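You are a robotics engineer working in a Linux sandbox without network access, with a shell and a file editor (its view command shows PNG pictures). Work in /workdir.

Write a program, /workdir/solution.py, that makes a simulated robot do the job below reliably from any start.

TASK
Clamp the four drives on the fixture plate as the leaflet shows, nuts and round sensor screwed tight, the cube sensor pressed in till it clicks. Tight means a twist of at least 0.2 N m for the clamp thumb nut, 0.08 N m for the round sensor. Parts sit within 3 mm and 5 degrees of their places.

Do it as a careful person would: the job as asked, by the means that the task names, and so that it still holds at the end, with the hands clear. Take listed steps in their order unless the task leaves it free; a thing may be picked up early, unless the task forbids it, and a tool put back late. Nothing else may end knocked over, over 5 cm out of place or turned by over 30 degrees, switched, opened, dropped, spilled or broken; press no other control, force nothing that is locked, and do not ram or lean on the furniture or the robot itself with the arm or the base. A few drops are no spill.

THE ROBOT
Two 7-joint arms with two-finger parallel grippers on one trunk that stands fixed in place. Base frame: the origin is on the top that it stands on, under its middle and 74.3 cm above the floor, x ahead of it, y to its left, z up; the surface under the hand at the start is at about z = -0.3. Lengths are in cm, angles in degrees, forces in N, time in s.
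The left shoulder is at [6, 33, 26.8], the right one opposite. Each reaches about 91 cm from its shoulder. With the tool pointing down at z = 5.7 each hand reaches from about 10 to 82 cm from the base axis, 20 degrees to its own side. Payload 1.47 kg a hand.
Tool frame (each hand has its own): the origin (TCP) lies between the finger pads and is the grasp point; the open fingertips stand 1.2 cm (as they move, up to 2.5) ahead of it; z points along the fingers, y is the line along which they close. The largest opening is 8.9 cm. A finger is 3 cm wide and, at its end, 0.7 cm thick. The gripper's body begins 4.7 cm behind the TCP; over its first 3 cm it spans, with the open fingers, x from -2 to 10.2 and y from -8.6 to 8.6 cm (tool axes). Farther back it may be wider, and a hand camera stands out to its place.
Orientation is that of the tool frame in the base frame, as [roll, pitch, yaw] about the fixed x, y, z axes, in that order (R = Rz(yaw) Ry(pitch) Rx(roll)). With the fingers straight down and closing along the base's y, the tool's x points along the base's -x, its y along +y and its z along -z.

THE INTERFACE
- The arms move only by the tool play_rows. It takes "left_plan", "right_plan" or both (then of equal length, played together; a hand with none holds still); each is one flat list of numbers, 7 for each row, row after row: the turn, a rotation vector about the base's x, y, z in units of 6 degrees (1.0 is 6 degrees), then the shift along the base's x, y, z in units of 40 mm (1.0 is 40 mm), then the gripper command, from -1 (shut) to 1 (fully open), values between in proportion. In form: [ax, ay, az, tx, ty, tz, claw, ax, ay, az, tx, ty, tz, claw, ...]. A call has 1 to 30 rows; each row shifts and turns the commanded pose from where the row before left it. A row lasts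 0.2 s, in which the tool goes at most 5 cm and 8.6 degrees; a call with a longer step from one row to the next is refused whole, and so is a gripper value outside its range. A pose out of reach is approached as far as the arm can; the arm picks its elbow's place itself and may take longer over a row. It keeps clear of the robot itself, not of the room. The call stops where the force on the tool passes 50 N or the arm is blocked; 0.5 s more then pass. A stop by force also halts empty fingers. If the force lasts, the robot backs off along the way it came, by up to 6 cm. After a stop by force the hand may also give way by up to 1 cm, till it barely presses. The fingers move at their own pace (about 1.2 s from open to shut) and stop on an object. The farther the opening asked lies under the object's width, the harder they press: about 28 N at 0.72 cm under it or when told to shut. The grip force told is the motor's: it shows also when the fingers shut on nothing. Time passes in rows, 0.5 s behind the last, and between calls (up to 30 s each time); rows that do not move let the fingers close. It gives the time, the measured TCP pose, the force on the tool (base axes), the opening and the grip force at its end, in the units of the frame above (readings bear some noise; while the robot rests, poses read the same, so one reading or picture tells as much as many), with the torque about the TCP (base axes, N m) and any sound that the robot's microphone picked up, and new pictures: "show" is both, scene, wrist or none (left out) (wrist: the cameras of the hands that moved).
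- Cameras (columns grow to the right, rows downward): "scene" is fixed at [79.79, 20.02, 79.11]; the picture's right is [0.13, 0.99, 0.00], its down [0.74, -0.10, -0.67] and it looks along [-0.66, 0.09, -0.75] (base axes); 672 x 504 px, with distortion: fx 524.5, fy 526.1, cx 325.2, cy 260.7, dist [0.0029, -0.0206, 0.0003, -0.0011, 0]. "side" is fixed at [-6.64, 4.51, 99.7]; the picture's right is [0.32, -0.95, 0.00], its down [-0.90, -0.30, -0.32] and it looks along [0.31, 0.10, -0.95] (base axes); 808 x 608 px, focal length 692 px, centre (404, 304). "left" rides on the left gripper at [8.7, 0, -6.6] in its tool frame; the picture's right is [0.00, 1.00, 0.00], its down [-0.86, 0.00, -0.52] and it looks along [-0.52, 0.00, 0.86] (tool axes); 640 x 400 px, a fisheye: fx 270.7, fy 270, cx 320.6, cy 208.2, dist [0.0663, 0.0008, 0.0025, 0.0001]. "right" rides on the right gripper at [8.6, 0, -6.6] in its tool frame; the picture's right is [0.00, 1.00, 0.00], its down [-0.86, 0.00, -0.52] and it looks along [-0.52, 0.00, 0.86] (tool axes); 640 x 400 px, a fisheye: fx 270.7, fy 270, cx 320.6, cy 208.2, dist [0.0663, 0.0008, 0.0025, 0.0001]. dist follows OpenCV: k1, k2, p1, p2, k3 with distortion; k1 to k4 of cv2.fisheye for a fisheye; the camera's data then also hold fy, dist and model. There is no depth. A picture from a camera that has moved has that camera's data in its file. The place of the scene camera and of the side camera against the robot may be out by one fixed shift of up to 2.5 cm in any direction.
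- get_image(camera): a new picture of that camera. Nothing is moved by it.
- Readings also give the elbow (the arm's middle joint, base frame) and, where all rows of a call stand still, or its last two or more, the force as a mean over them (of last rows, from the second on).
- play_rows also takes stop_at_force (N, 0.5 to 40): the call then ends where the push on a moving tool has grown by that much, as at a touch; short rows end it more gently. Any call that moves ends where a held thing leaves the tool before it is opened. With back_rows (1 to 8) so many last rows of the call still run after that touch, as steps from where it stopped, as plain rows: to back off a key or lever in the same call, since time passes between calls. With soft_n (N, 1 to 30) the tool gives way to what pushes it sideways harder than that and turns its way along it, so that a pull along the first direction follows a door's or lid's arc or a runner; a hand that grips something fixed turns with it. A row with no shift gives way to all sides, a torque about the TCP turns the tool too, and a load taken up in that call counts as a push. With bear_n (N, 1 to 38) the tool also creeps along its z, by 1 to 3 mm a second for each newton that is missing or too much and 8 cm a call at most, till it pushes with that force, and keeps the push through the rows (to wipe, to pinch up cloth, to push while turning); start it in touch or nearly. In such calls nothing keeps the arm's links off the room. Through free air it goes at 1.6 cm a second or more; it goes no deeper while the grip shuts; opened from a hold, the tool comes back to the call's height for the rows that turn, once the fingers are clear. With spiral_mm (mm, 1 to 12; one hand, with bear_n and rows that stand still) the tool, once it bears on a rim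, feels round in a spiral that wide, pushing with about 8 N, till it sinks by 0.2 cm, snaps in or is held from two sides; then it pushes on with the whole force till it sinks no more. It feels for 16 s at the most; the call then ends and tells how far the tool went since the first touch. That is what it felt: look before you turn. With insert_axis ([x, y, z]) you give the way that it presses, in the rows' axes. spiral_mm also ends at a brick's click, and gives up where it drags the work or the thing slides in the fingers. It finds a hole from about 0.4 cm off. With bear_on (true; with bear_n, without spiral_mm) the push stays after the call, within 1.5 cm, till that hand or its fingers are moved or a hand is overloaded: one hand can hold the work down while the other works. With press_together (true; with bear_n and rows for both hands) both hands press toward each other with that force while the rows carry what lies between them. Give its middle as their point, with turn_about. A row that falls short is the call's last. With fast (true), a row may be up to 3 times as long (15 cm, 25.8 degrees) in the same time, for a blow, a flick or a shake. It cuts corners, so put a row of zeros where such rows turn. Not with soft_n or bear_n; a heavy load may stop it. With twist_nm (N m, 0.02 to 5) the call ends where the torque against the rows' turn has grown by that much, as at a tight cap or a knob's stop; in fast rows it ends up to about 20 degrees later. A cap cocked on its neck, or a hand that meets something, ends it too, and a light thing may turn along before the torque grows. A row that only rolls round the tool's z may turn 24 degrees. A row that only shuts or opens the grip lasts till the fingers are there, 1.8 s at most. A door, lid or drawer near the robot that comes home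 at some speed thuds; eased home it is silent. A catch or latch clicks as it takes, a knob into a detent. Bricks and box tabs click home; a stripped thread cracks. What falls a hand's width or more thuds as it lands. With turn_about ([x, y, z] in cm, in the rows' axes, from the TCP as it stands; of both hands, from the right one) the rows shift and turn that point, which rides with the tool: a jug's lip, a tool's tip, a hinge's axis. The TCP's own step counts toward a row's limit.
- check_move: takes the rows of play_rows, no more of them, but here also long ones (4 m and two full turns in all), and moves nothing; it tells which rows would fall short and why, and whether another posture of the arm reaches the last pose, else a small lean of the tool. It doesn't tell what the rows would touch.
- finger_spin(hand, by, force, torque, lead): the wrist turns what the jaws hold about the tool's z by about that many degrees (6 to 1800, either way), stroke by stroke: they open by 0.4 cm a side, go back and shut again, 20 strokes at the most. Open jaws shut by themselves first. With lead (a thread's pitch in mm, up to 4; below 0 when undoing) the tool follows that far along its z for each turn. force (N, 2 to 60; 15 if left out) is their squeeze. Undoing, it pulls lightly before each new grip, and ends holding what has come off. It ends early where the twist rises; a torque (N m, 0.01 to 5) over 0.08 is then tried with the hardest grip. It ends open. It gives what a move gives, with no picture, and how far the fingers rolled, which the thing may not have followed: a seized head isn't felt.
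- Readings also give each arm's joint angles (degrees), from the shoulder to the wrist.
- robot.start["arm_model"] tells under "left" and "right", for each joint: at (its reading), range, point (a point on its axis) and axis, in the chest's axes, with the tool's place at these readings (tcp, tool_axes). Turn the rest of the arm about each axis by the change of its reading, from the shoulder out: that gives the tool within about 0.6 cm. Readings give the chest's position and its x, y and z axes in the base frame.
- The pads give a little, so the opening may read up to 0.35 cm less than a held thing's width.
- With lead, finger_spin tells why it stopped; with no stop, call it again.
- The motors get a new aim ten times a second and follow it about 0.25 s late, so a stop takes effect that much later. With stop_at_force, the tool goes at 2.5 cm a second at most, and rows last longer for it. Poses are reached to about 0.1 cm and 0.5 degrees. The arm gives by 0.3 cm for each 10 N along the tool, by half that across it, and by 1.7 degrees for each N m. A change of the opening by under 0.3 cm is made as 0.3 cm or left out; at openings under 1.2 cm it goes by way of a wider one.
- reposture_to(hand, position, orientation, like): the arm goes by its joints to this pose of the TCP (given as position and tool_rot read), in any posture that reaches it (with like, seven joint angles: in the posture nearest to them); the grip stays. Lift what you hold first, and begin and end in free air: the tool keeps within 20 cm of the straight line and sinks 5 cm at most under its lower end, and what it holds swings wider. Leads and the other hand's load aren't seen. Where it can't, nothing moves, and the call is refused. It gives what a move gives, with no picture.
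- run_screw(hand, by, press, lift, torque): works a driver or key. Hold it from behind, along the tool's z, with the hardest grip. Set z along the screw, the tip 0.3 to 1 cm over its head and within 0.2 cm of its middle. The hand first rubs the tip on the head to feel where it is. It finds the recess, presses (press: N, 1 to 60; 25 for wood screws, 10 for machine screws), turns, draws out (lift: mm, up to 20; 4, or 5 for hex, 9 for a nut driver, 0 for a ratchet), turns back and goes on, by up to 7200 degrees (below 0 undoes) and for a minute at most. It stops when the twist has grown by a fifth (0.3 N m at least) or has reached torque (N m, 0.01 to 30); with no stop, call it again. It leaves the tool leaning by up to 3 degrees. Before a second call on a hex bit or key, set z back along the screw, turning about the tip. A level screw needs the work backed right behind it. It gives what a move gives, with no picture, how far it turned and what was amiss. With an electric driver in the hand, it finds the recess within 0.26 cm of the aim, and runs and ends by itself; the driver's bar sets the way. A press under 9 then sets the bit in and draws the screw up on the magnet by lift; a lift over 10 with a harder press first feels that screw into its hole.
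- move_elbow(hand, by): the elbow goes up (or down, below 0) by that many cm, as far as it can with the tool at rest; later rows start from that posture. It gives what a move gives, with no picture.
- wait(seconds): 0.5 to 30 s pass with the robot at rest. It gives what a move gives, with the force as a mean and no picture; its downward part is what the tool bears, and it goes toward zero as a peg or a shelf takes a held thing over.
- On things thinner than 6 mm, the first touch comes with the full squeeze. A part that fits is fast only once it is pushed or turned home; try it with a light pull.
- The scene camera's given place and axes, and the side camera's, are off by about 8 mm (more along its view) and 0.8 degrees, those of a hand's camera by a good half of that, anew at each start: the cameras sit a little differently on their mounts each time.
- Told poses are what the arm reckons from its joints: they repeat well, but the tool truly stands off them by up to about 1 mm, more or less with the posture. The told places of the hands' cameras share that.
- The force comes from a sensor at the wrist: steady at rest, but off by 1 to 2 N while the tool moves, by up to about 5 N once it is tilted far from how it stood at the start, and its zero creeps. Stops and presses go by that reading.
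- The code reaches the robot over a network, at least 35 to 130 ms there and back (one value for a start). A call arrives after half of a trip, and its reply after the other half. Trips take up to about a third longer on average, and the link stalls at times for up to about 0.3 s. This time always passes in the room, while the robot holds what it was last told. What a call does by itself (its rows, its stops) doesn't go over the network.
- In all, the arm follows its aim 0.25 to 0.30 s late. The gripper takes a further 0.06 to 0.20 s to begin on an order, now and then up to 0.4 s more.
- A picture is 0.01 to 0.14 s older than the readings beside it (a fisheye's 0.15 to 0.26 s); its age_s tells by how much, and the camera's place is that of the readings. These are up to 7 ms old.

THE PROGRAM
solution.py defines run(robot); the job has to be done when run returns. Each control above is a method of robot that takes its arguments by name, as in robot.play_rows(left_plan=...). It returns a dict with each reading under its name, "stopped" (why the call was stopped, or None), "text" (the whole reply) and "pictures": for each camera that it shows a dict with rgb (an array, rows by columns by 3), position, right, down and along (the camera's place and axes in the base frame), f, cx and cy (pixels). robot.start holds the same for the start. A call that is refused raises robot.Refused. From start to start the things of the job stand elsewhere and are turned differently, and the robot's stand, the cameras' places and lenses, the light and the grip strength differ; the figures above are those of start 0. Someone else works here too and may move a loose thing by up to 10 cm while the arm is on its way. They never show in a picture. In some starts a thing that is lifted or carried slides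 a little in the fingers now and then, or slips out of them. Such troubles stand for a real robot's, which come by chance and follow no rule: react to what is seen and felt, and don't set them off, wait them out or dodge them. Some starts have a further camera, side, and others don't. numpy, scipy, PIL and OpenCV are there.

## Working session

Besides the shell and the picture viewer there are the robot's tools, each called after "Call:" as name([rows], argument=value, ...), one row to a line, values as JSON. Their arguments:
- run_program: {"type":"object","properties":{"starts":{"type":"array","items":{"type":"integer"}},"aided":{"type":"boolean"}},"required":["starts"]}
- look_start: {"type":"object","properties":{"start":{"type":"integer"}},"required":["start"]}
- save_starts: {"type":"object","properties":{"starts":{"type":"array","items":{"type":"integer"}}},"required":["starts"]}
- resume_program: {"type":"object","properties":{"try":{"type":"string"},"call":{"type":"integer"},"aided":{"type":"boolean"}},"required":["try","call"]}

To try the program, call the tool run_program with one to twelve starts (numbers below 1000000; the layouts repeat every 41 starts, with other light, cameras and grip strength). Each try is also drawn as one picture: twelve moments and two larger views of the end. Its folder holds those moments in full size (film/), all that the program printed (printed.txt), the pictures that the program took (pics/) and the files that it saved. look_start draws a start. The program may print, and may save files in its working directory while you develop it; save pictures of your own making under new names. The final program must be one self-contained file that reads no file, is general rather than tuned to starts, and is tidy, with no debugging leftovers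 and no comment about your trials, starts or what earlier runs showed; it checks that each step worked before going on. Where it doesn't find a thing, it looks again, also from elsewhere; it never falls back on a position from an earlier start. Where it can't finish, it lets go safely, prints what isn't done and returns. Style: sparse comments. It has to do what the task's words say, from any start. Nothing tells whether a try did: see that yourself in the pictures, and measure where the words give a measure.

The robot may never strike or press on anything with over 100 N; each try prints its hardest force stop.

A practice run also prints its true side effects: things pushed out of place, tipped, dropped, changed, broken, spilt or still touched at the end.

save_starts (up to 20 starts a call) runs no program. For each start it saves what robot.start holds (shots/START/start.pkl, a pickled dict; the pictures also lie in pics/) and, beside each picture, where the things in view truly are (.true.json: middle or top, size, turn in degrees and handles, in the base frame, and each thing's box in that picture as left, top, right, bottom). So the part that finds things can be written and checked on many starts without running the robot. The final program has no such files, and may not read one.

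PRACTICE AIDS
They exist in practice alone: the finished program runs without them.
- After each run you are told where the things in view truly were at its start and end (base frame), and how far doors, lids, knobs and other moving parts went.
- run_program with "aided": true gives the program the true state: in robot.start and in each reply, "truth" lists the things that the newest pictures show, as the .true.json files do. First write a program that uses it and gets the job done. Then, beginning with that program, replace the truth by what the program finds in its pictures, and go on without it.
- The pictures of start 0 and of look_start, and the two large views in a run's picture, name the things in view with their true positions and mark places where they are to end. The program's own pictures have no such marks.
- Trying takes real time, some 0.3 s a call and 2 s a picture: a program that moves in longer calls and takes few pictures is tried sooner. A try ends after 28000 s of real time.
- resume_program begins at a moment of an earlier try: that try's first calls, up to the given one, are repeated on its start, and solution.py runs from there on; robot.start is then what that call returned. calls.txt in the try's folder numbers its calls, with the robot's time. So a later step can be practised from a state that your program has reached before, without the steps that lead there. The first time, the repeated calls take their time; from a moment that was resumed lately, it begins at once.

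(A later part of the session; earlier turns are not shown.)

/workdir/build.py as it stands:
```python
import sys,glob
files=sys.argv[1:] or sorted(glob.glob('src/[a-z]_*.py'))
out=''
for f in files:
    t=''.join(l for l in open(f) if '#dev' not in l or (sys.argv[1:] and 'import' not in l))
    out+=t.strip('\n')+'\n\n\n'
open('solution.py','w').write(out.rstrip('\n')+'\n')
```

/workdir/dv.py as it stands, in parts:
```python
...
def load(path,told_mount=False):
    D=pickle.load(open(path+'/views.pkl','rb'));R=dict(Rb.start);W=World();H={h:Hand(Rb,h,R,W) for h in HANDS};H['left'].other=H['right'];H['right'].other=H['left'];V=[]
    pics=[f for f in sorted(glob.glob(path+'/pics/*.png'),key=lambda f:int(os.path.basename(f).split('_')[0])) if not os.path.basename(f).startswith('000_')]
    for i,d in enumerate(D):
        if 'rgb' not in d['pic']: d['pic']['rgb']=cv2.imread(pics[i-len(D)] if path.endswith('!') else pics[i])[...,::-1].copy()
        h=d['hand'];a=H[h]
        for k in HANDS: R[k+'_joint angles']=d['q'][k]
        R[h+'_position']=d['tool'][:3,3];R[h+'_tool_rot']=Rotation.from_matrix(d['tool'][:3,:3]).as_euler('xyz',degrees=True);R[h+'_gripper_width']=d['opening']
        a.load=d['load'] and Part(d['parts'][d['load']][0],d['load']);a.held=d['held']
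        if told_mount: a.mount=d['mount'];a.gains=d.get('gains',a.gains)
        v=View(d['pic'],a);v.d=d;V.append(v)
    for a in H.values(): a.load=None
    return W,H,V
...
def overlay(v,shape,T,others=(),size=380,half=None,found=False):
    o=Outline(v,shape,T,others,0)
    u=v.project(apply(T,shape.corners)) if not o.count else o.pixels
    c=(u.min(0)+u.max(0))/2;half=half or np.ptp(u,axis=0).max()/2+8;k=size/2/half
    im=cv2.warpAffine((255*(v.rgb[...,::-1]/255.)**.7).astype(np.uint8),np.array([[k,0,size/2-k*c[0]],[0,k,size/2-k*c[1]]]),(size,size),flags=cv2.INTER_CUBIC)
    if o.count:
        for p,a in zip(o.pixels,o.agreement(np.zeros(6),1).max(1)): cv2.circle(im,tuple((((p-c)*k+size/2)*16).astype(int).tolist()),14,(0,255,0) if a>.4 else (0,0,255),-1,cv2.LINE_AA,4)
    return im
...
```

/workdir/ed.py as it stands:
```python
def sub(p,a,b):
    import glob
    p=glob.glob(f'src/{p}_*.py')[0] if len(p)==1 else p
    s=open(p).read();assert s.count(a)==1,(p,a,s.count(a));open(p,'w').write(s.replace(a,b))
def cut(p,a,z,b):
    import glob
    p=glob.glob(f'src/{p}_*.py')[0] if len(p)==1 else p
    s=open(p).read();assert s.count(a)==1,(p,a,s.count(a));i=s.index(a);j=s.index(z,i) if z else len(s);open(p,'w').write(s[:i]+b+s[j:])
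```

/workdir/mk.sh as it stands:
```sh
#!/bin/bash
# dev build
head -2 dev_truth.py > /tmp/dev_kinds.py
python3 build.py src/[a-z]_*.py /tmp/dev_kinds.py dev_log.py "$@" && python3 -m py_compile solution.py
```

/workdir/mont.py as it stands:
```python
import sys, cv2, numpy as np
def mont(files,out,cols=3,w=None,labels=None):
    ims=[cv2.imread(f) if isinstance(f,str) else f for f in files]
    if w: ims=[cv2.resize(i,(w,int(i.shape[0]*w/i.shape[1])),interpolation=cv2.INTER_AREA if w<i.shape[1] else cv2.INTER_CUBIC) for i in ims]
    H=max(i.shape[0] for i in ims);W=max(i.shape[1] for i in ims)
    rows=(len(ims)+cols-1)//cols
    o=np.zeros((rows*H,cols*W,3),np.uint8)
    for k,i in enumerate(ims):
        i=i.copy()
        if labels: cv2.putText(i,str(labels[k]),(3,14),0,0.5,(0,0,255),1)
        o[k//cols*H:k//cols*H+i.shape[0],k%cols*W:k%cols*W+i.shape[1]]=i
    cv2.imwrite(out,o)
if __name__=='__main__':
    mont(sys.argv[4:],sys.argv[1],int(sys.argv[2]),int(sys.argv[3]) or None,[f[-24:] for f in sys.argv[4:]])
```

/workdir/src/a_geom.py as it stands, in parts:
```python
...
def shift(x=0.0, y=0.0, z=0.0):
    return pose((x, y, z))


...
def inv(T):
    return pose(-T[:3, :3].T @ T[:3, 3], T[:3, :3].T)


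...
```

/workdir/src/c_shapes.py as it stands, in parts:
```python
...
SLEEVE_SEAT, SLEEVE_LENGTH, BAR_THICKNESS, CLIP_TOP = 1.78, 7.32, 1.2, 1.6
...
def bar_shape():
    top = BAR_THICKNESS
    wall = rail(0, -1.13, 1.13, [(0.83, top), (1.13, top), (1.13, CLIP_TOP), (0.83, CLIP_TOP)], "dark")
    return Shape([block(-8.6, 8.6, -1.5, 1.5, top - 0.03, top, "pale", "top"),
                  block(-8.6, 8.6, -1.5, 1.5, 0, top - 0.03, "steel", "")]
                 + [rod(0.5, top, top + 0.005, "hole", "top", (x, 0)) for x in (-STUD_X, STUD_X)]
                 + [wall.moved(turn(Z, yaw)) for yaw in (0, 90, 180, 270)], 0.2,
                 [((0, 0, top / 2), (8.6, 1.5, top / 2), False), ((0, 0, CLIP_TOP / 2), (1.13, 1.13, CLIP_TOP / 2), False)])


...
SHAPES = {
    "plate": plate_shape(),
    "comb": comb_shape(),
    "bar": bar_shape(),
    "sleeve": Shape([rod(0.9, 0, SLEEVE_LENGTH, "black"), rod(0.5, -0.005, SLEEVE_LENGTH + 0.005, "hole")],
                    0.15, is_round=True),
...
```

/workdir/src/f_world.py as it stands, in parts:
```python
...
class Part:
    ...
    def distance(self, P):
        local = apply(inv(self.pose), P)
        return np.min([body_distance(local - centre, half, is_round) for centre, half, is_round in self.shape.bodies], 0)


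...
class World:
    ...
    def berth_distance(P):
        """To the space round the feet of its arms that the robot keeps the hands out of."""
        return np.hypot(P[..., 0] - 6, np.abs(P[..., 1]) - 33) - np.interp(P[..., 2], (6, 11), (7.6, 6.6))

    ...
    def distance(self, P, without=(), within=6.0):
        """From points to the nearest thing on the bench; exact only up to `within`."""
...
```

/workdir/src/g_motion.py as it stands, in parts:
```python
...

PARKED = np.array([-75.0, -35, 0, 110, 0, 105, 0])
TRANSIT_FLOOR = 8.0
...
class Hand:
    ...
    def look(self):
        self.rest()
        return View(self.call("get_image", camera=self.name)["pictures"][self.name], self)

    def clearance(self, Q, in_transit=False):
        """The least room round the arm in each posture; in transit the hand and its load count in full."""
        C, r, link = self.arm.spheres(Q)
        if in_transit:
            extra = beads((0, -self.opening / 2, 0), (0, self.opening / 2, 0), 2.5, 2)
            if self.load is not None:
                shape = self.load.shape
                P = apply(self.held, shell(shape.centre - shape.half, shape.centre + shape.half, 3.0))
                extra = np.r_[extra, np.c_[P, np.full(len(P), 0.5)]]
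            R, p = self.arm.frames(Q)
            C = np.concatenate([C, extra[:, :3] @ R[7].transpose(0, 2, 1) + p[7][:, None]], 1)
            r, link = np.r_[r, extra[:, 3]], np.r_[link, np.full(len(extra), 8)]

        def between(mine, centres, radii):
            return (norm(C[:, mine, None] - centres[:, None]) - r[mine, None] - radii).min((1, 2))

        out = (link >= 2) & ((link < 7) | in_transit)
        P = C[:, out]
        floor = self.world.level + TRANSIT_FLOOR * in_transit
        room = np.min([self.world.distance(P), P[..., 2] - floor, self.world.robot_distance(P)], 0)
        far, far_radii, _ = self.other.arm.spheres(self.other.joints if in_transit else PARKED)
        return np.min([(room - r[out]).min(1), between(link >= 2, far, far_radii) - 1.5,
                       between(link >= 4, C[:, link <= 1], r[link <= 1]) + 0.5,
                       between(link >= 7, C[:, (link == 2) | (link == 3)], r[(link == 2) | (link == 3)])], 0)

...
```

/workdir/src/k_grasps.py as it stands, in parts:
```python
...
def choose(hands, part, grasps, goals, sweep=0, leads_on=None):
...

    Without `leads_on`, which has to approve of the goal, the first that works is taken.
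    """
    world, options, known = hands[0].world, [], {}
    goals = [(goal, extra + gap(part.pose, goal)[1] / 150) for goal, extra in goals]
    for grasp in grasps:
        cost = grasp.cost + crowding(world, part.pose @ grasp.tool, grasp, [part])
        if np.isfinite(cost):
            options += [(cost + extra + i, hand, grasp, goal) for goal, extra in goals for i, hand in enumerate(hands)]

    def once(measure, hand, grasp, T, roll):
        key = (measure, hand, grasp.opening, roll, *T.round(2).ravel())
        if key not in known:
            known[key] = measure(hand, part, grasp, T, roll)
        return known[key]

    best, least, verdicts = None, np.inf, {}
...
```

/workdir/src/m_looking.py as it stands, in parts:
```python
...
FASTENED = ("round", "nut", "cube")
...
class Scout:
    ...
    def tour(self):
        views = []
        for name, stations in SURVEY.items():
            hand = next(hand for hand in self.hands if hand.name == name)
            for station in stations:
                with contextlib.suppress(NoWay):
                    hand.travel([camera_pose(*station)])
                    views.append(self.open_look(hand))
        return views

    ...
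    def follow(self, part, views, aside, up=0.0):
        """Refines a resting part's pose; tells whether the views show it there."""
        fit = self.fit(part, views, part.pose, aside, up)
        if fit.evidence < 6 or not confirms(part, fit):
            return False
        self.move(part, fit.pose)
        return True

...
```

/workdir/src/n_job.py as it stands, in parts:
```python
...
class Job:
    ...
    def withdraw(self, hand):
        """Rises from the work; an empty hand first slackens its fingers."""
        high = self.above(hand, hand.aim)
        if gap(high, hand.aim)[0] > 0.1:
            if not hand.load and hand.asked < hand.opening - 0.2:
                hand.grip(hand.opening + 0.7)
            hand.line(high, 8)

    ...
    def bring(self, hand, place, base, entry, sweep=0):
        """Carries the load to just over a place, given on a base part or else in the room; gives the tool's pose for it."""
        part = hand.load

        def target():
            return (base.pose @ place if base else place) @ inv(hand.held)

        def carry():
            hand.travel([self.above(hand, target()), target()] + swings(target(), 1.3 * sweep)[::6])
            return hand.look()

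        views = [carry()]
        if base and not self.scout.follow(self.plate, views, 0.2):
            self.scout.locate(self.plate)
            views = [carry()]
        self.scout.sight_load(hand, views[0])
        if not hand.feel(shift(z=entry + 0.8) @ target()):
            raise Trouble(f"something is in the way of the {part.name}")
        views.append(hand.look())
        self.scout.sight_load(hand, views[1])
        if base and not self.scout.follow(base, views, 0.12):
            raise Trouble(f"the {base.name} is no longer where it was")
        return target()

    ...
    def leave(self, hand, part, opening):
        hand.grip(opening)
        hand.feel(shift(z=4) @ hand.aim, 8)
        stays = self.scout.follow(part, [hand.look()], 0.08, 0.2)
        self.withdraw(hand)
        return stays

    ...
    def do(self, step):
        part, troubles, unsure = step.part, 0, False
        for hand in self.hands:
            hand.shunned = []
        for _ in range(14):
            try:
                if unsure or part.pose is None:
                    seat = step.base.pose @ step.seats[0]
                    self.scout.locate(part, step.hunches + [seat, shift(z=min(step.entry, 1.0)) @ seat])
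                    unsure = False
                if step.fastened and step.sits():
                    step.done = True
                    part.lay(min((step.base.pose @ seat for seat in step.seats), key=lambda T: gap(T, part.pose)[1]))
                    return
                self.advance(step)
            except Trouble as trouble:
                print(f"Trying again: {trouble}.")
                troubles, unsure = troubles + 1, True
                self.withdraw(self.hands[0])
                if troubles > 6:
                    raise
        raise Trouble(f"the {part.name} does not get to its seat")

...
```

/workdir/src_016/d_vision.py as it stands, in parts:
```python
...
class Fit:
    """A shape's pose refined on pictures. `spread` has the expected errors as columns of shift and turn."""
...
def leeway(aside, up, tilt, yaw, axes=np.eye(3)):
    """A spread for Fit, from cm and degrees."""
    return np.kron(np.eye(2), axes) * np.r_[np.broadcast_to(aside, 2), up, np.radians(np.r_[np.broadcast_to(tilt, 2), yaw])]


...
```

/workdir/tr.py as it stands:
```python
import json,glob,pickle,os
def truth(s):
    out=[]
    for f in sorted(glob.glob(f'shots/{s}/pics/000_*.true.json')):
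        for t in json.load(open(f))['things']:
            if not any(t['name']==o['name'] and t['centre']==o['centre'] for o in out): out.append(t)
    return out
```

View /workdir/v/rooms.png

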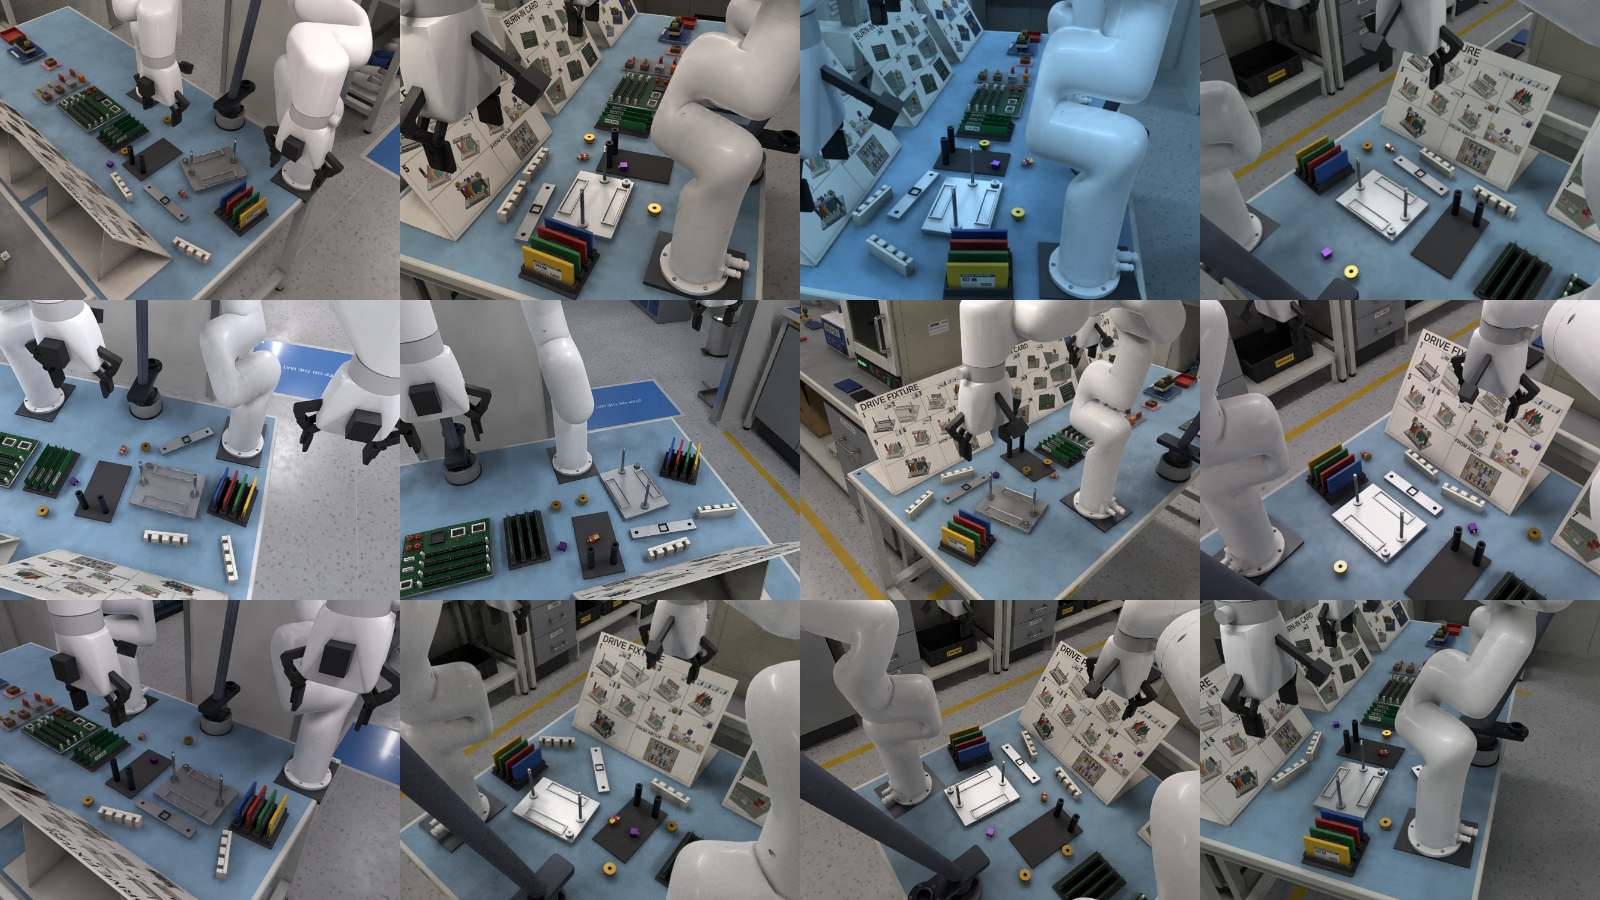

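```bash
cd /workdir && cat > /tmp/e.py <<'E'
import sys;sys.path.insert(0,'.')
from ed import *
sub('g','PARKED = np.array([-75.0, -35, 0, 110, 0, 105, 0])','PARKED = np.array([-80.0, 12, 0, 70, 0, 105, 0])')
sub('g','between(link >= 2, far, far_radii) - 1.5','between(link >= 2, far, far_radii) - 3.5')
sub('k','''            options += [(cost + extra + i, hand, grasp, goal) for goal, extra in goals for i, hand in enumerate(hands)]''',
'''            options += [(cost + extra + i + 2 * len(hand.shunned), hand, grasp, goal)
                        for goal, extra in goals for i, hand in enumerate(hands)]''')
sub('n','''        stays = self.scout.follow(part, [hand.look()], 0.08, 0.2)
''','''        view = hand.look()
        if part.kind in FASTENED and self.plate.distance(part.centre) < 10:
            self.scout.follow(self.plate, [view], 0.15)
        stays = self.scout.follow(part, [view], 0.1, 0.2)
''')
sub('n','''                self.withdraw(self.hands[0])
''','''                with contextlib.suppress(NoWay):
                    self.withdraw(self.hands[0])
''')
sub('f','(7.6, 6.6)','(7.6, 6.3)')
E
python3 /tmp/e.py; python3 resume.py 020 1 "second thumb nut"
```

```text
call 405
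```

Call:
resume_program(try="020_start1", call=405, aided=true)

```text
start 1: the program ran to its end; ended at 1198 s after 113 calls; force stops 0; side effects: none; picture: runs/021_start1/film.png
truly, at the start (base frame, cm): fixture plate middle [22.4, 10.1, 5.2], turned -28.0 degrees; comb block middle [49.6, 24.7, 1.1], turned -80.0 degrees; comb block middle [47.0, -5.6, 1.1], turned 75.0 degrees; red test drive middle [30.0, 25.9, 3.7], turned -99.0 degrees; yellow test drive middle [30.8, 31.0, 3.7], turned -99.0 degrees; blue test drive middle [29.6, 23.3, 3.7], turned -99.0 degrees; green test drive middle [30.4, 28.5, 3.7], turned -99.0 degrees; spacer sleeve middle [37.9, -5.5, 3.9], turned -95.0 degrees; spacer sleeve middle [37.4, -11.1, 3.9], turned -95.0 degrees; clamp bar middle [41.9, 7.8, 0.4], turned -95.0 degrees; clamp thumb nut middle [35.9, -15.9, 0.6], turned -107.0 degrees; clamp thumb nut middle [15.5, -16.3, 0.6], turned 89.0 degrees; round sensor middle [36.3, 10.2, 0.4], turned 171.0 degrees; cube sensor middle [42.6, -16.2, 0.4], turned -84.0 degrees; drive fixture leaflet middle [61.5, 0.3, 12.9], turned -95.0 degrees; peg board middle [31.5, -7.7, 0.7], turned -95.0 degrees
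truly, at the end (base frame, cm): fixture plate middle [22.4, 10.4, 5.2], turned -28.0 degrees; comb block middle [20.1, 6.1, 2.4], turned -29.0 degrees; comb block middle [24.7, 14.8, 2.4], turned 152.0 degrees; red test drive middle [19.0, 12.4, 5.2], turned -29.0 degrees; yellow test drive middle [21.3, 11.1, 5.2], turned -28.0 degrees; blue test drive middle [23.6, 9.9, 5.2], turned -28.0 degrees; green test drive middle [25.8, 8.6, 5.2], turned -28.0 degrees; spacer sleeve middle [16.1, 13.9, 5.1], turned -84.0 degrees; spacer sleeve middle [28.7, 7.1, 5.1], turned -81.0 degrees; clamp bar middle [22.3, 10.4, 9.5], turned -28.0 degrees; clamp thumb nut middle [16.1, 13.8, 10.9], turned -114.0 degrees; clamp thumb nut middle [28.7, 7.0, 10.9], turned 89.0 degrees; round sensor middle [26.4, 2.3, 3.6], turned -99.0 degrees; cube sensor middle [22.3, 10.4, 11.0], turned 152.0 degrees
The fixture is built.
```

```bash
cd /workdir; cut -c1-230 runs/021_start1/log.txt | grep -v repost | sed 's/stopped in row.*//; s/{stop_at_force: /{/' | tail -n +14 | head -130
```

```text
   #421 917.6 l play_r4 {5.0} p[28.55,7.0,14.67] r[-179.8,-0.4,-58.7] F[0.0,0.1,0.1] T[-0.03,-0.02,0.02] w2.51/27.6  
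  load v3 close e0.66 n59 wide e0.66  by [ 0.02  0.02 -0.  ] 0.3 off[-0.05 -0.05  0.1 ] yaw22.3 tilt0.3/1
  fit v3 fixture plate 2 0.12 e0.74 p0.93 s0.69 n288 moved [-0.   -0.01 -0.  ] off[-0.04  0.04  0.09] yaw0.1 tilt0.0/0
  offer [28.58  7.01 12.88]
   #424 919.7 l play_r1 {8} p[28.56,6.99,14.67] r[-179.8,-0.4,-58.7] F[0.0,0.2,0.1] T[-0.04,-0.02,0.03] w2.51/28.0  
   #425 921.4 l play_r8 {4} p[28.61,6.92,13.64] r[-179.8,-0.4,-58.7] F[2.7,-2.4,-2.9] T[-0.1,-0.04,0.04] w2.51/27.7  
   #426 922.1 l play_r1  p[28.61,6.92,13.64] r[-179.8,-0.4,-58.7] F[1.8,-1.4,1.9] T[-0.03,0.01,0.02] w2.51/28.5  
   #427 923.1 l play_r3 {4} p[28.61,6.92,13.64] r[-179.8,-0.4,-58.7] F[0.9,-0.4,0.8] T[-0.06,-0.02,0.01] w2.51/27.7  
  offered [ 0.03 -0.09  0.76]
   #428 988.0 l finger {by: 1080,torque: 0.3,lead: 1.1} p[28.66,7.0,13.22] r[-179.6,0.1,120.3] F[0.2,0.2,0.6] T[-0.05,0.01,0.02] w3.84/0.1 q[93,-22,-45,150,-20,48,-175] d0 fingers rolled: 1080.0 | strokes: 7
   #429 1051.2 l finger {by: 1080,torque: 0.3,lead: 1.1} p[28.79,6.92,13.04] r[-179.9,0.1,110.1] F[0.1,0.4,0.5] T[-0.06,-0.01,0.01] w3.84/0.1 q[110,-30,-60,149,-33,52,-175] d0 fingers rolled: 910.0 | strokes: 6
   #430 1077.1 l finger {by: 1080,torque: 0.3,lead: 1.1} p[28.72,6.99,12.89] r[179.9,-0.4,156.4] F[0.3,0.2,0.8] T[-0.04,0.03,0.02] w3.84/0.1 q[97,-22,-48,149,-22,48,-138] d0 fingers rolled: 147.0 | strokes: 3 | stopped: the twist 
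   #431 1077.9 l play_r1  p[28.72,6.99,12.89] r[179.9,-0.4,156.4] F[0.3,0.2,0.7] T[-0.04,0.03,0.02] w3.84/0.0  
   #432 1080.3 l play_r9 {8} p[28.71,7.01,16.84] r[179.9,-0.4,156.5] F[0.2,0.2,0.4] T[-0.05,0.02,0.01] w3.84/0.0  
  fit v4 fixture plate 1 0.15 e0.56 p0.64 s0.36 n111 moved [ 0.09  0.02 -0.  ] off[-0.05  0.06  0.09] yaw-0.4 tilt0.0/0
  fit v4 second thumb nut 1 0.1 e0.77 p0.93 s0.71 n56 moved [0.07 0.08 0.14] off[-0.06  0.04  0.16] yaw31.4 tilt1.2/0
DONE second thumb nut [0.04 0.14 0.  ]
STEP cube sensor call 434 t 1081.4
PLAN cube sensor sweep 0 ('right', 'cost 0.0', 'open 2.77', 'bench', array([42.  ,  4.8 , -0.33])) 1s
   #439 1092.8 r play_r1  p[42.76,-17.91,16.79] r[-179.9,33.9,-83.9] F[-0.6,-0.3,0.5] T[0.01,-0.11,-0.05] w2.79/0.1  
  fit v5 cube sensor 1 0.25 e0.71 p0.90 s0.64 n35 moved [ 0.09 -0.08  0.  ] off[ 0.02 -0.09  0.05] yaw-46.4 tilt90.0/90
   #442 1098.8 r play_r21 {5.0} p[42.68,-17.89,6.69] r[-179.9,33.9,-84.0] F[-0.6,-0.2,0.7] T[0.0,-0.11,-0.05] w2.79/0.1  
  fit v6 cube sensor 1 0.25 e0.75 p0.86 s0.65 n51 moved [ 0.   -0.02  0.  ] off[ 0.02 -0.11  0.05] yaw-4.8 tilt90.0/90
  fit v6 cube sensor 2 0.08 e0.73 p0.90 s0.65 n86 moved [-0.    0.01  0.  ] off[ 0.02 -0.1   0.05] yaw-4.8 tilt90.0/90
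   #445 1102.3 r play_r9 {5.0} p[42.76,-17.85,2.72] r[-179.9,33.9,-83.9] F[-0.7,-0.1,0.9] T[-0.04,-0.11,-0.05] w2.79/0.1  
   #446 1103.9 r play_r1  p[42.67,-17.92,2.74] r[-179.9,33.9,-83.9] F[-0.6,-0.3,0.7] T[-0.01,-0.1,-0.05] w1.61/28.0  
   #447 1105.7 r play_r6 {38} p[42.69,-17.96,5.25] r[-179.9,33.9,-84.0] F[-0.5,0.0,0.3] T[-0.01,-0.1,-0.05] w1.61/27.9  
   #448 1107.9 r play_r8  p[42.71,-17.93,16.67] r[-179.9,33.9,-83.9] F[-0.5,0.2,0.2] T[-0.05,-0.07,-0.05] w1.61/28.1  
  load v7 close e0.62 n54 wide e0.62  by [-0.01 -0.   -0.  ] 0.1 off[-0.04  0.    0.16] yaw-0.2 tilt0.2/0
   #452 1118.4 r play_r27 {5.0} p[40.92,6.77,3.15] r[179.8,-56.1,-60.0] F[-0.6,-0.4,0.0] T[0.09,-0.06,0.08] w1.61/27.9  
  load v8 close e0.64 n47 wide e0.65  by [-0.03  0.04 -0.  ] 0.1 off[-0.01 -0.01  0.13] yaw-0.2 tilt0.3/0
  offer [40.91  6.77  2.35]
   #455 1120.4 r play_r1 {8} p[40.91,6.75,3.12] r[179.8,-56.0,-60.0] F[-0.6,-0.4,0.1] T[0.08,-0.06,0.08] w1.61/27.8  
   #456 1122.0 r play_r5 {4} p[40.9,6.8,2.42] r[179.8,-56.1,-60.0] F[-0.9,-0.4,0.7] T[0.08,-0.07,0.08] w1.61/27.5  
  offered [-0.01  0.03  0.07]
   #457 1123.2 r play_r1  p[40.91,6.8,2.42] r[179.8,-56.0,-60.0] F[-0.6,-0.4,0.4] T[0.11,-0.06,0.09] w2.79/0.0  
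   #458 1125.3 r play_r8 {8} p[40.88,6.74,6.41] r[179.7,-56.1,-59.9] F[-0.7,-0.7,-0.2] T[0.06,-0.08,0.1] w2.79/0.0  
  fit v9 cube sensor 1 0.1 e0.78 p0.90 s0.71 n34 moved [ 0.06 -0.06  0.08] off[ 0.04 -0.03  0.21] yaw-0.1 tilt6.7/0
   #461 1128.5 r play_r7  p[40.88,6.81,16.2] r[179.8,-56.0,-60.0] F[-0.7,-0.5,0.0] T[0.07,-0.08,0.1] w2.79/0.2  
PLAN cube sensor sweep 0 ('right', 'cost 0.0', 'open 2.80', 'seat', array([22.35, 10.46,  9.97])) 0s
   #463 1131.0 r play_r1  p[42.04,4.75,16.86] r[-180.0,0.1,-60.2] F[-0.9,0.0,0.1] T[0.02,-0.16,0.0] w2.79/0.1  
  fit v10 cube sensor 1 0.25 e0.68 p0.88 s0.60 n29 moved [-0.03  0.08  0.  ] off[0.01 0.05 0.07] yaw-0.3 tilt0.0/0
   #466 1136.9 r play_r21 {5.0} p[42.06,4.79,6.74] r[179.9,0.1,-60.2] F[-0.6,-0.1,0.6] T[0.05,-0.1,-0.01] w2.79/0.1  
  fit v11 cube sensor 1 0.25 e0.69 p0.91 s0.63 n48 moved [ 0.03 -0.03  0.  ] off[0.04 0.02 0.07] yaw-0.0 tilt0.0/0
  fit v11 cube sensor 2 0.08 e0.68 p0.90 s0.61 n77 moved [-0.01  0.01  0.  ] off[0.03 0.03 0.07] yaw0.0 tilt0.0/0
   #469 1140.5 r play_r9 {5.0} p[42.05,4.81,2.84] r[-180.0,0.0,-60.2] F[-0.4,0.1,0.4] T[0.02,-0.08,-0.01] w2.79/0.0  
   #470 1141.7 r play_r1  p[42.05,4.8,2.8] r[-180.0,0.0,-60.2] F[-0.5,0.0,0.5] T[0.03,-0.1,-0.01] w1.61/27.9  
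   #471 1143.5 r play_r6 {38} p[42.02,4.79,5.32] r[179.9,0.0,-60.2] F[-0.6,0.4,0.2] T[-0.03,-0.11,-0.01] w1.61/28.5  
   #472 1145.7 r play_r8  p[42.03,4.75,16.83] r[179.9,0.0,-60.2] F[-0.4,0.1,0.3] T[0.03,-0.09,-0.01] w1.61/28.2  
  fit v12 fixture plate 1 0.2 e0.68 p0.87 s0.60 n150 moved [0.   0.02 0.  ] off[-0.05  0.08  0.09] yaw-0.4 tilt0.0/0
  load v12 close e0.66 n60 wide e0.67  by [-0.03  0.01 -0.  ] 0.1 off[-0.06  0.07 -0.  ] yaw-0.5 tilt0.3/0
   #477 1151.5 r play_r6 {5.0} p[22.44,10.4,14.36] r[-179.8,0.0,-28.4] F[-0.7,0.2,0.3] T[0.01,-0.12,-0.01] w1.61/28.0  
  load v13 close e0.66 n59 wide e0.67  by [-0.04 -0.02 -0.  ] 0.2 off[-0.04  0.05 -0.02] yaw-0.5 tilt0.4/0
  fit v13 clamp bar 2 0.12 e0.75 p0.80 s0.60 n268 moved [ 0.18 -0.16 -0.01] off[ 0.23 -0.08  0.06] yaw-0.1 tilt0.0/0
  offer [22.63 10.26 13.12]
   #480 1153.6 r play_r1 {8} p[22.65,10.18,14.35] r[179.8,0.2,-28.0] F[-0.8,0.3,0.2] T[-0.02,-0.14,0.0] w1.61/28.1  
   #481 1155.2 r play_r6 {4} p[22.62,10.34,13.56] r[179.9,0.2,-28.0] F[-1.2,0.1,1.0] T[0.01,-0.16,0.0] w1.61/28.2  
   #482 1156.4 r play_r3 {10} p[22.67,10.23,14.1] r[179.8,0.2,-28.0] F[-0.9,-0.2,0.1] T[0.07,-0.18,0.0] w1.61/28.1  
   #483 1157.2 r play_r1 {8} p[22.68,10.24,14.16] r[179.9,0.2,-28.0] F[-1.2,0.1,0.3] T[0.03,-0.22,0.0] w1.61/28.0  
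   #484 1158.8 r play_r6 {4} p[22.72,10.22,13.55] r[179.9,0.2,-28.0] F[-0.7,-0.1,0.8] T[0.01,-0.14,-0.01] w1.61/28.4  
   #485 1160.0 r play_r3 {10} p[22.64,10.16,14.1] r[179.9,0.2,-28.0] F[-0.6,0.5,0.4] T[-0.05,-0.12,0.0] w1.61/27.1  
   #486 1160.8 r play_r1 {8} p[22.64,10.16,14.09] r[179.9,0.2,-28.0] F[-0.6,0.4,0.4] T[-0.03,-0.12,0.0] w1.61/27.7  
   #487 1162.4 r play_r6 {8} p[22.72,10.18,13.54] r[179.9,0.2,-28.0] F[-0.8,-0.1,1.1] T[0.0,-0.13,-0.01] w1.61/28.2  
   #488 1163.6 r play_r3 {10} p[22.67,10.11,14.09] r[179.8,0.2,-28.0] F[-0.8,-0.3,0.1] T[0.05,-0.13,-0.01] w1.61/28.2  
   #489 1164.4 r play_r1 {8} p[22.52,10.3,14.2] r[179.9,0.2,-28.0] F[-0.8,-0.1,0.2] T[0.04,-0.14,-0.01] w1.61/27.9  
   #490 1166.2 r play_r6 {8} p[22.38,10.38,13.22] r[179.9,0.3,-28.0] F[-2.5,1.9,1.0] T[0.03,-0.07,-0.01] w1.61/28.0  
  offered [-0.25  0.12  0.1 ]
   #493 1169.1 r play_r1  p[22.39,10.38,13.21] r[-180.0,0.3,-28.0] F[-2.9,0.8,4.5] T[-0.01,-0.05,-0.02] w1.61/28.3  
   #495 1170.9 r play_r1  p[22.4,10.39,13.21] r[-180.0,0.4,-28.0] F[-3.3,-0.1,6.7] T[-0.04,-0.05,-0.03] w1.61/28.0  
   #497 1172.8 r play_r1  p[22.41,10.4,13.21] r[-179.8,0.4,-28.0] F[-3.4,0.9,9.3] T[-0.03,-0.04,-0.02] w1.61/27.6  
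   #499 1174.6 r play_r1  p[22.42,10.41,13.2] r[-179.8,0.5,-28.0] F[-4.0,-1.0,13.3] T[-0.06,-0.03,-0.01] w1.61/28.1  
   #501 1176.5 r play_r1  p[22.41,10.41,13.2] r[-179.7,0.4,-28.0] F[-3.3,-0.9,14.9] T[-0.07,-0.04,-0.01] w1.61/28.0  
   #503 1178.3 r play_r1  p[22.41,10.41,13.2] r[-179.5,0.4,-28.0] F[-2.7,-1.4,18.0] T[-0.08,-0.06,-0.02] w1.61/27.6  
   #505 1180.2 r play_r1  p[22.41,10.4,13.19] r[-179.5,0.5,-28.0] F[-4.1,-2.0,21.7] T[-0.12,-0.02,-0.02] w1.61/28.2  
   #507 1182.0 r play_r1  p[22.41,10.4,13.19] r[-179.3,0.5,-28.0] F[-3.7,-2.5,24.9] T[-0.13,-0.05,-0.03] w1.61/27.5  
   #509 1183.8 r play_r1  p[22.41,10.38,13.18] r[-179.1,0.6,-28.0] F[-3.6,-1.3,27.2] T[-0.1,-0.02,-0.01] w1.61/27.9  
   #511 1185.7 r play_r1  p[22.37,10.37,13.08] r[-179.1,0.6,-28.0] F[-4.9,-2.5,29.7] T[-0.17,-0.06,-0.01] w1.61/28.3  heard: snap
   #512 1187.1 r play_r4  p[22.37,10.4,13.07] r[-179.8,0.3,-28.0] F[-1.4,0.8,1.1] T[0.17,-0.16,-0.01] w1.61/28.5  
   #513 1188.3 r play_r1  p[22.37,10.4,13.06] r[-179.8,0.3,-28.0] F[-0.6,0.5,0.6] T[-0.05,-0.11,-0.01] w2.79/0.0  
   #514 1190.7 r play_r9 {8} p[22.4,10.37,17.06] r[-179.8,0.3,-28.0] F[-0.7,0.5,0.3] T[-0.04,-0.14,-0.01] w2.79/0.0  
  fit v14 fixture plate 1 0.15 e0.69 p0.85 s0.58 n150 moved [ 0.01 -0.    0.  ] off[-0.04  0.07  0.09] yaw-0.5 tilt0.0/0
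  fit v14 cube sensor 1 0.1 e0.73 p0.89 s0.65 n48 moved [-0.1   0.06  0.27] off[ 0.14 -0.02  0.33] yaw0.1 tilt2.4/0
DONE cube sensor [0.12 0.27 0.38]
END t 1197.6 real 942
```

```bash
cd /workdir && ls runs/021_start1/pics | head -30; cat > t30.py <<'E'
from dv import *
W,H,V=load('runs/021_start1',True)
ims=[]
for i in (12,13,14):
    v=V[i];P={n:Part(k,n) for n,(k,T) in v.d['parts'].items()}
    oth=[(P[n],T) for n,(k,T) in v.d['parts'].items() if T is not None and k!='bar']+([v.load] if v.load else [])
    for T in (V[13].d['parts']['clamp bar'][1],V[14].d['parts']['clamp bar'][1]):
        ims.append(overlay(v,SHAPES['bar'],T,oth,size=520,half=90))
mont(ims[0::2]+ims[1::2],'v/a.png',3)
E
python3 t30.py
```

```text
455_left.json
455_left.png
461_left.json
461_left.png
464_left.json
464_left.png
471_left.json
471_left.png
474_left.json
474_left.png
487_left.json
487_left.png
494_right.json
494_right.png
497_right.json
497_right.png
505_right.json
505_right.png
508_right.json
508_right.png
514_right.json
514_right.png
519_right.json
519_right.png
522_right.json
522_right.png
530_right.json
530_right.png
533_right.json
533_right.png
```

View /workdir/v/a.png

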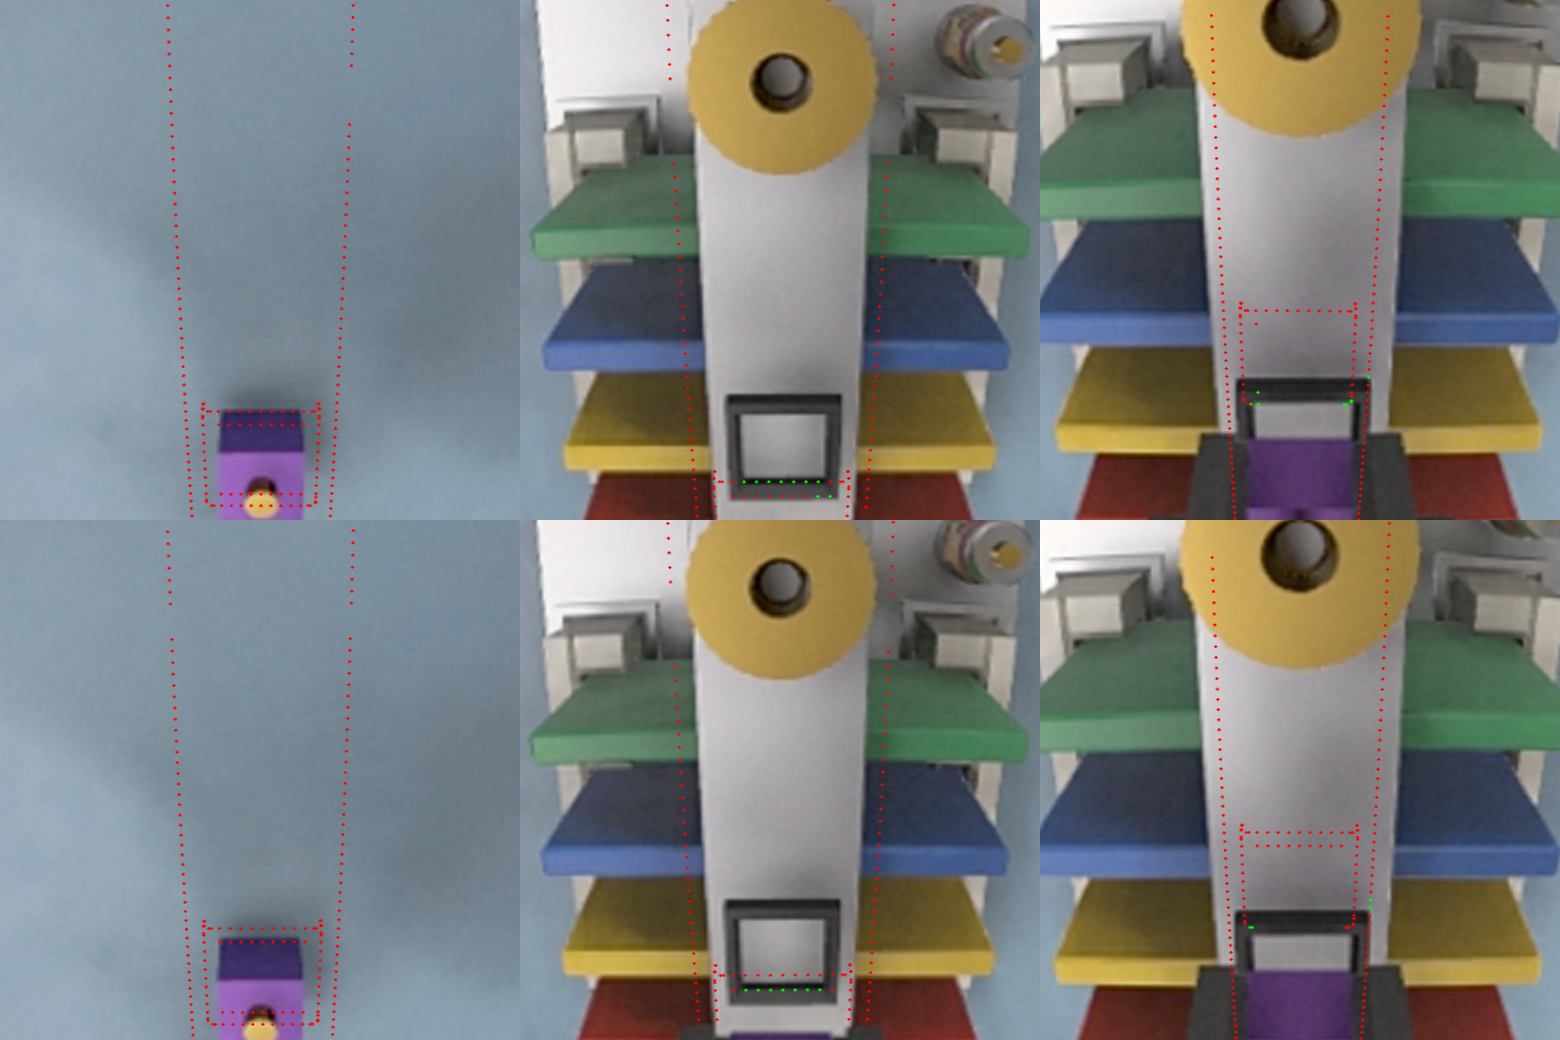

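```bash
cd /workdir && sed -i "s/pics\[i-len(D)\] if path.endswith('!') else pics\[i\]/pics[i-len(D)]/" dv.py && python3 t30.py
```

```text
(no output)
```

View /workdir/v/a.png

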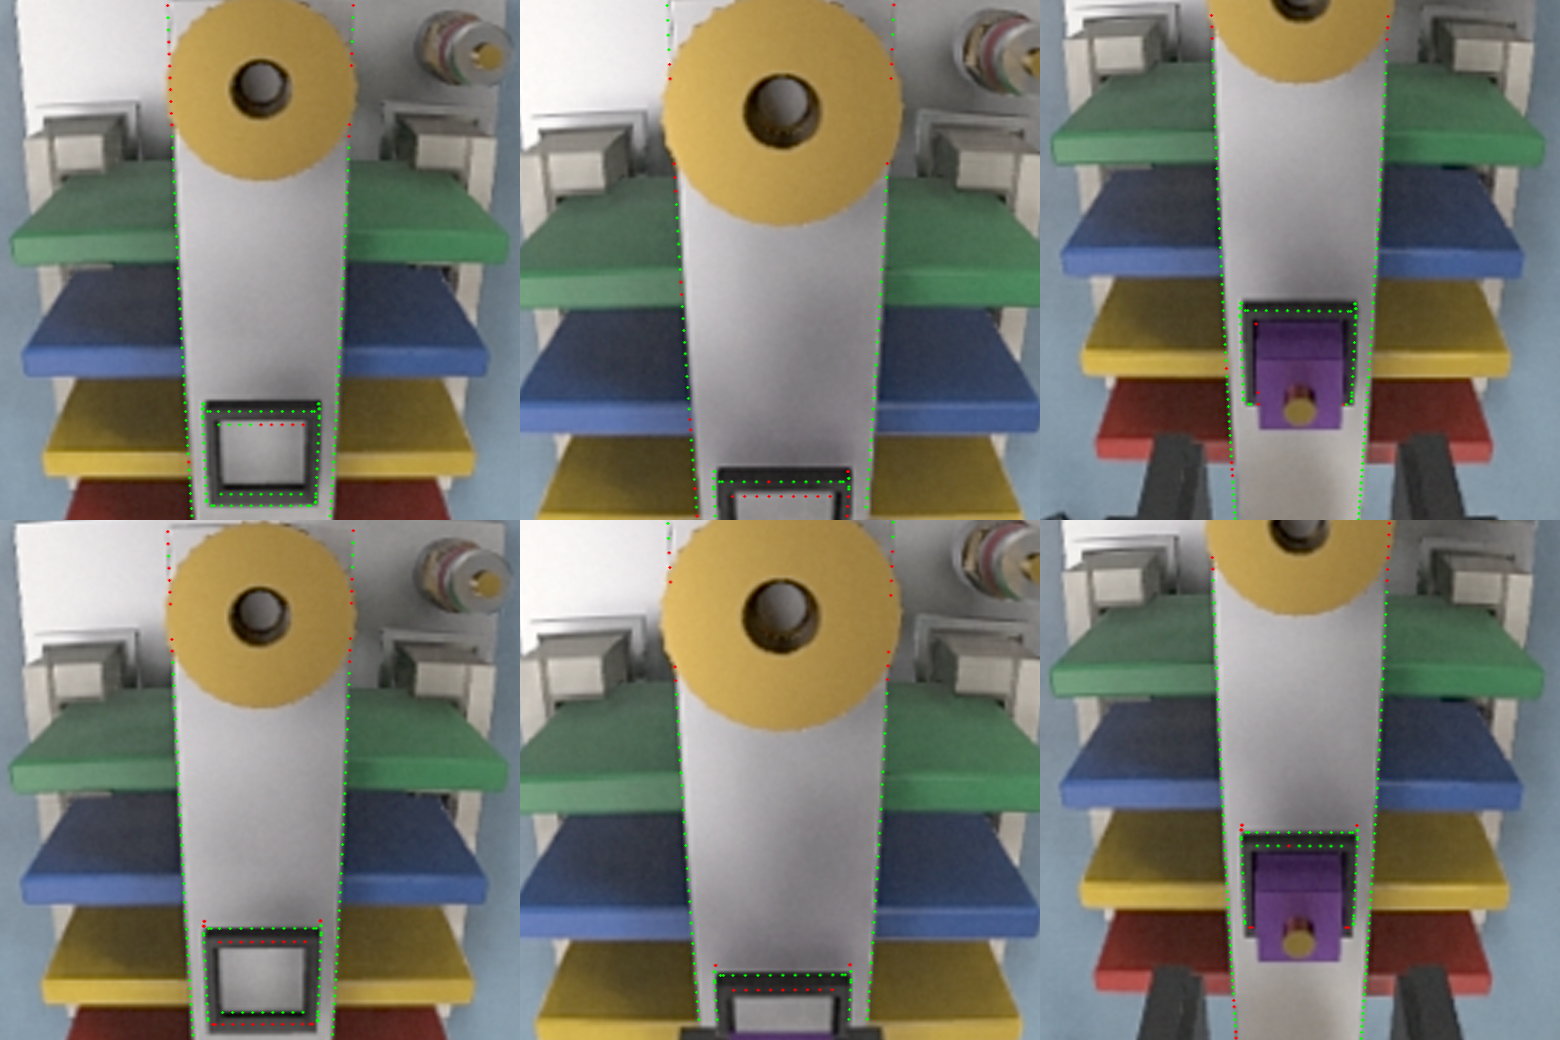

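```bash
cd /workdir && cat > /tmp/e.py <<'E'
import sys;sys.path.insert(0,'.')
from ed import *
sub('c','[(0.83, top), (1.13, top), (1.13, CLIP_TOP)','[(0.83, top + 0.02), (1.13, top + 0.02), (1.13, CLIP_TOP)')
sub('n','''self.scout.follow(base, views, 0.12)''','''self.scout.follow(base, views, 0.12 if base is self.plate else 0.05)''')
E
python3 /tmp/e.py; cat >> t30.py <<'E'
v=V[13];oth=[(P[n],T) for n,(k,T) in v.d['parts'].items() if T is not None and k!='bar']+[v.load]
T=v.d['parts']['clamp bar'][1]
for dx in (-.2,0,.2):
  for a in (.05,.12):
    f=Fit(V[12:14],SHAPES['bar'],T@shift(dx),leeway(a,.005,.02,.5),oth);print(dx,a,(inv(T)@f.pose)[:3,3],f.edges)
E
python3 t30.py; ./mk.sh
```

```text
-0.2 0.05 [-0.047  0.052 -0.002] 0.789059512175498
-0.2 0.12 [-0.046  0.052 -0.002] 0.7866260839345388
0 0.05 [-0.045  0.052 -0.003] 0.7889688048880189
0 0.12 [-0.045  0.052 -0.003] 0.7863807965275206
0.2 0.05 [-0.042  0.051 -0.003] 0.7916891340495512
0.2 0.12 [-0.045  0.052 -0.003] 0.786510543153915
```

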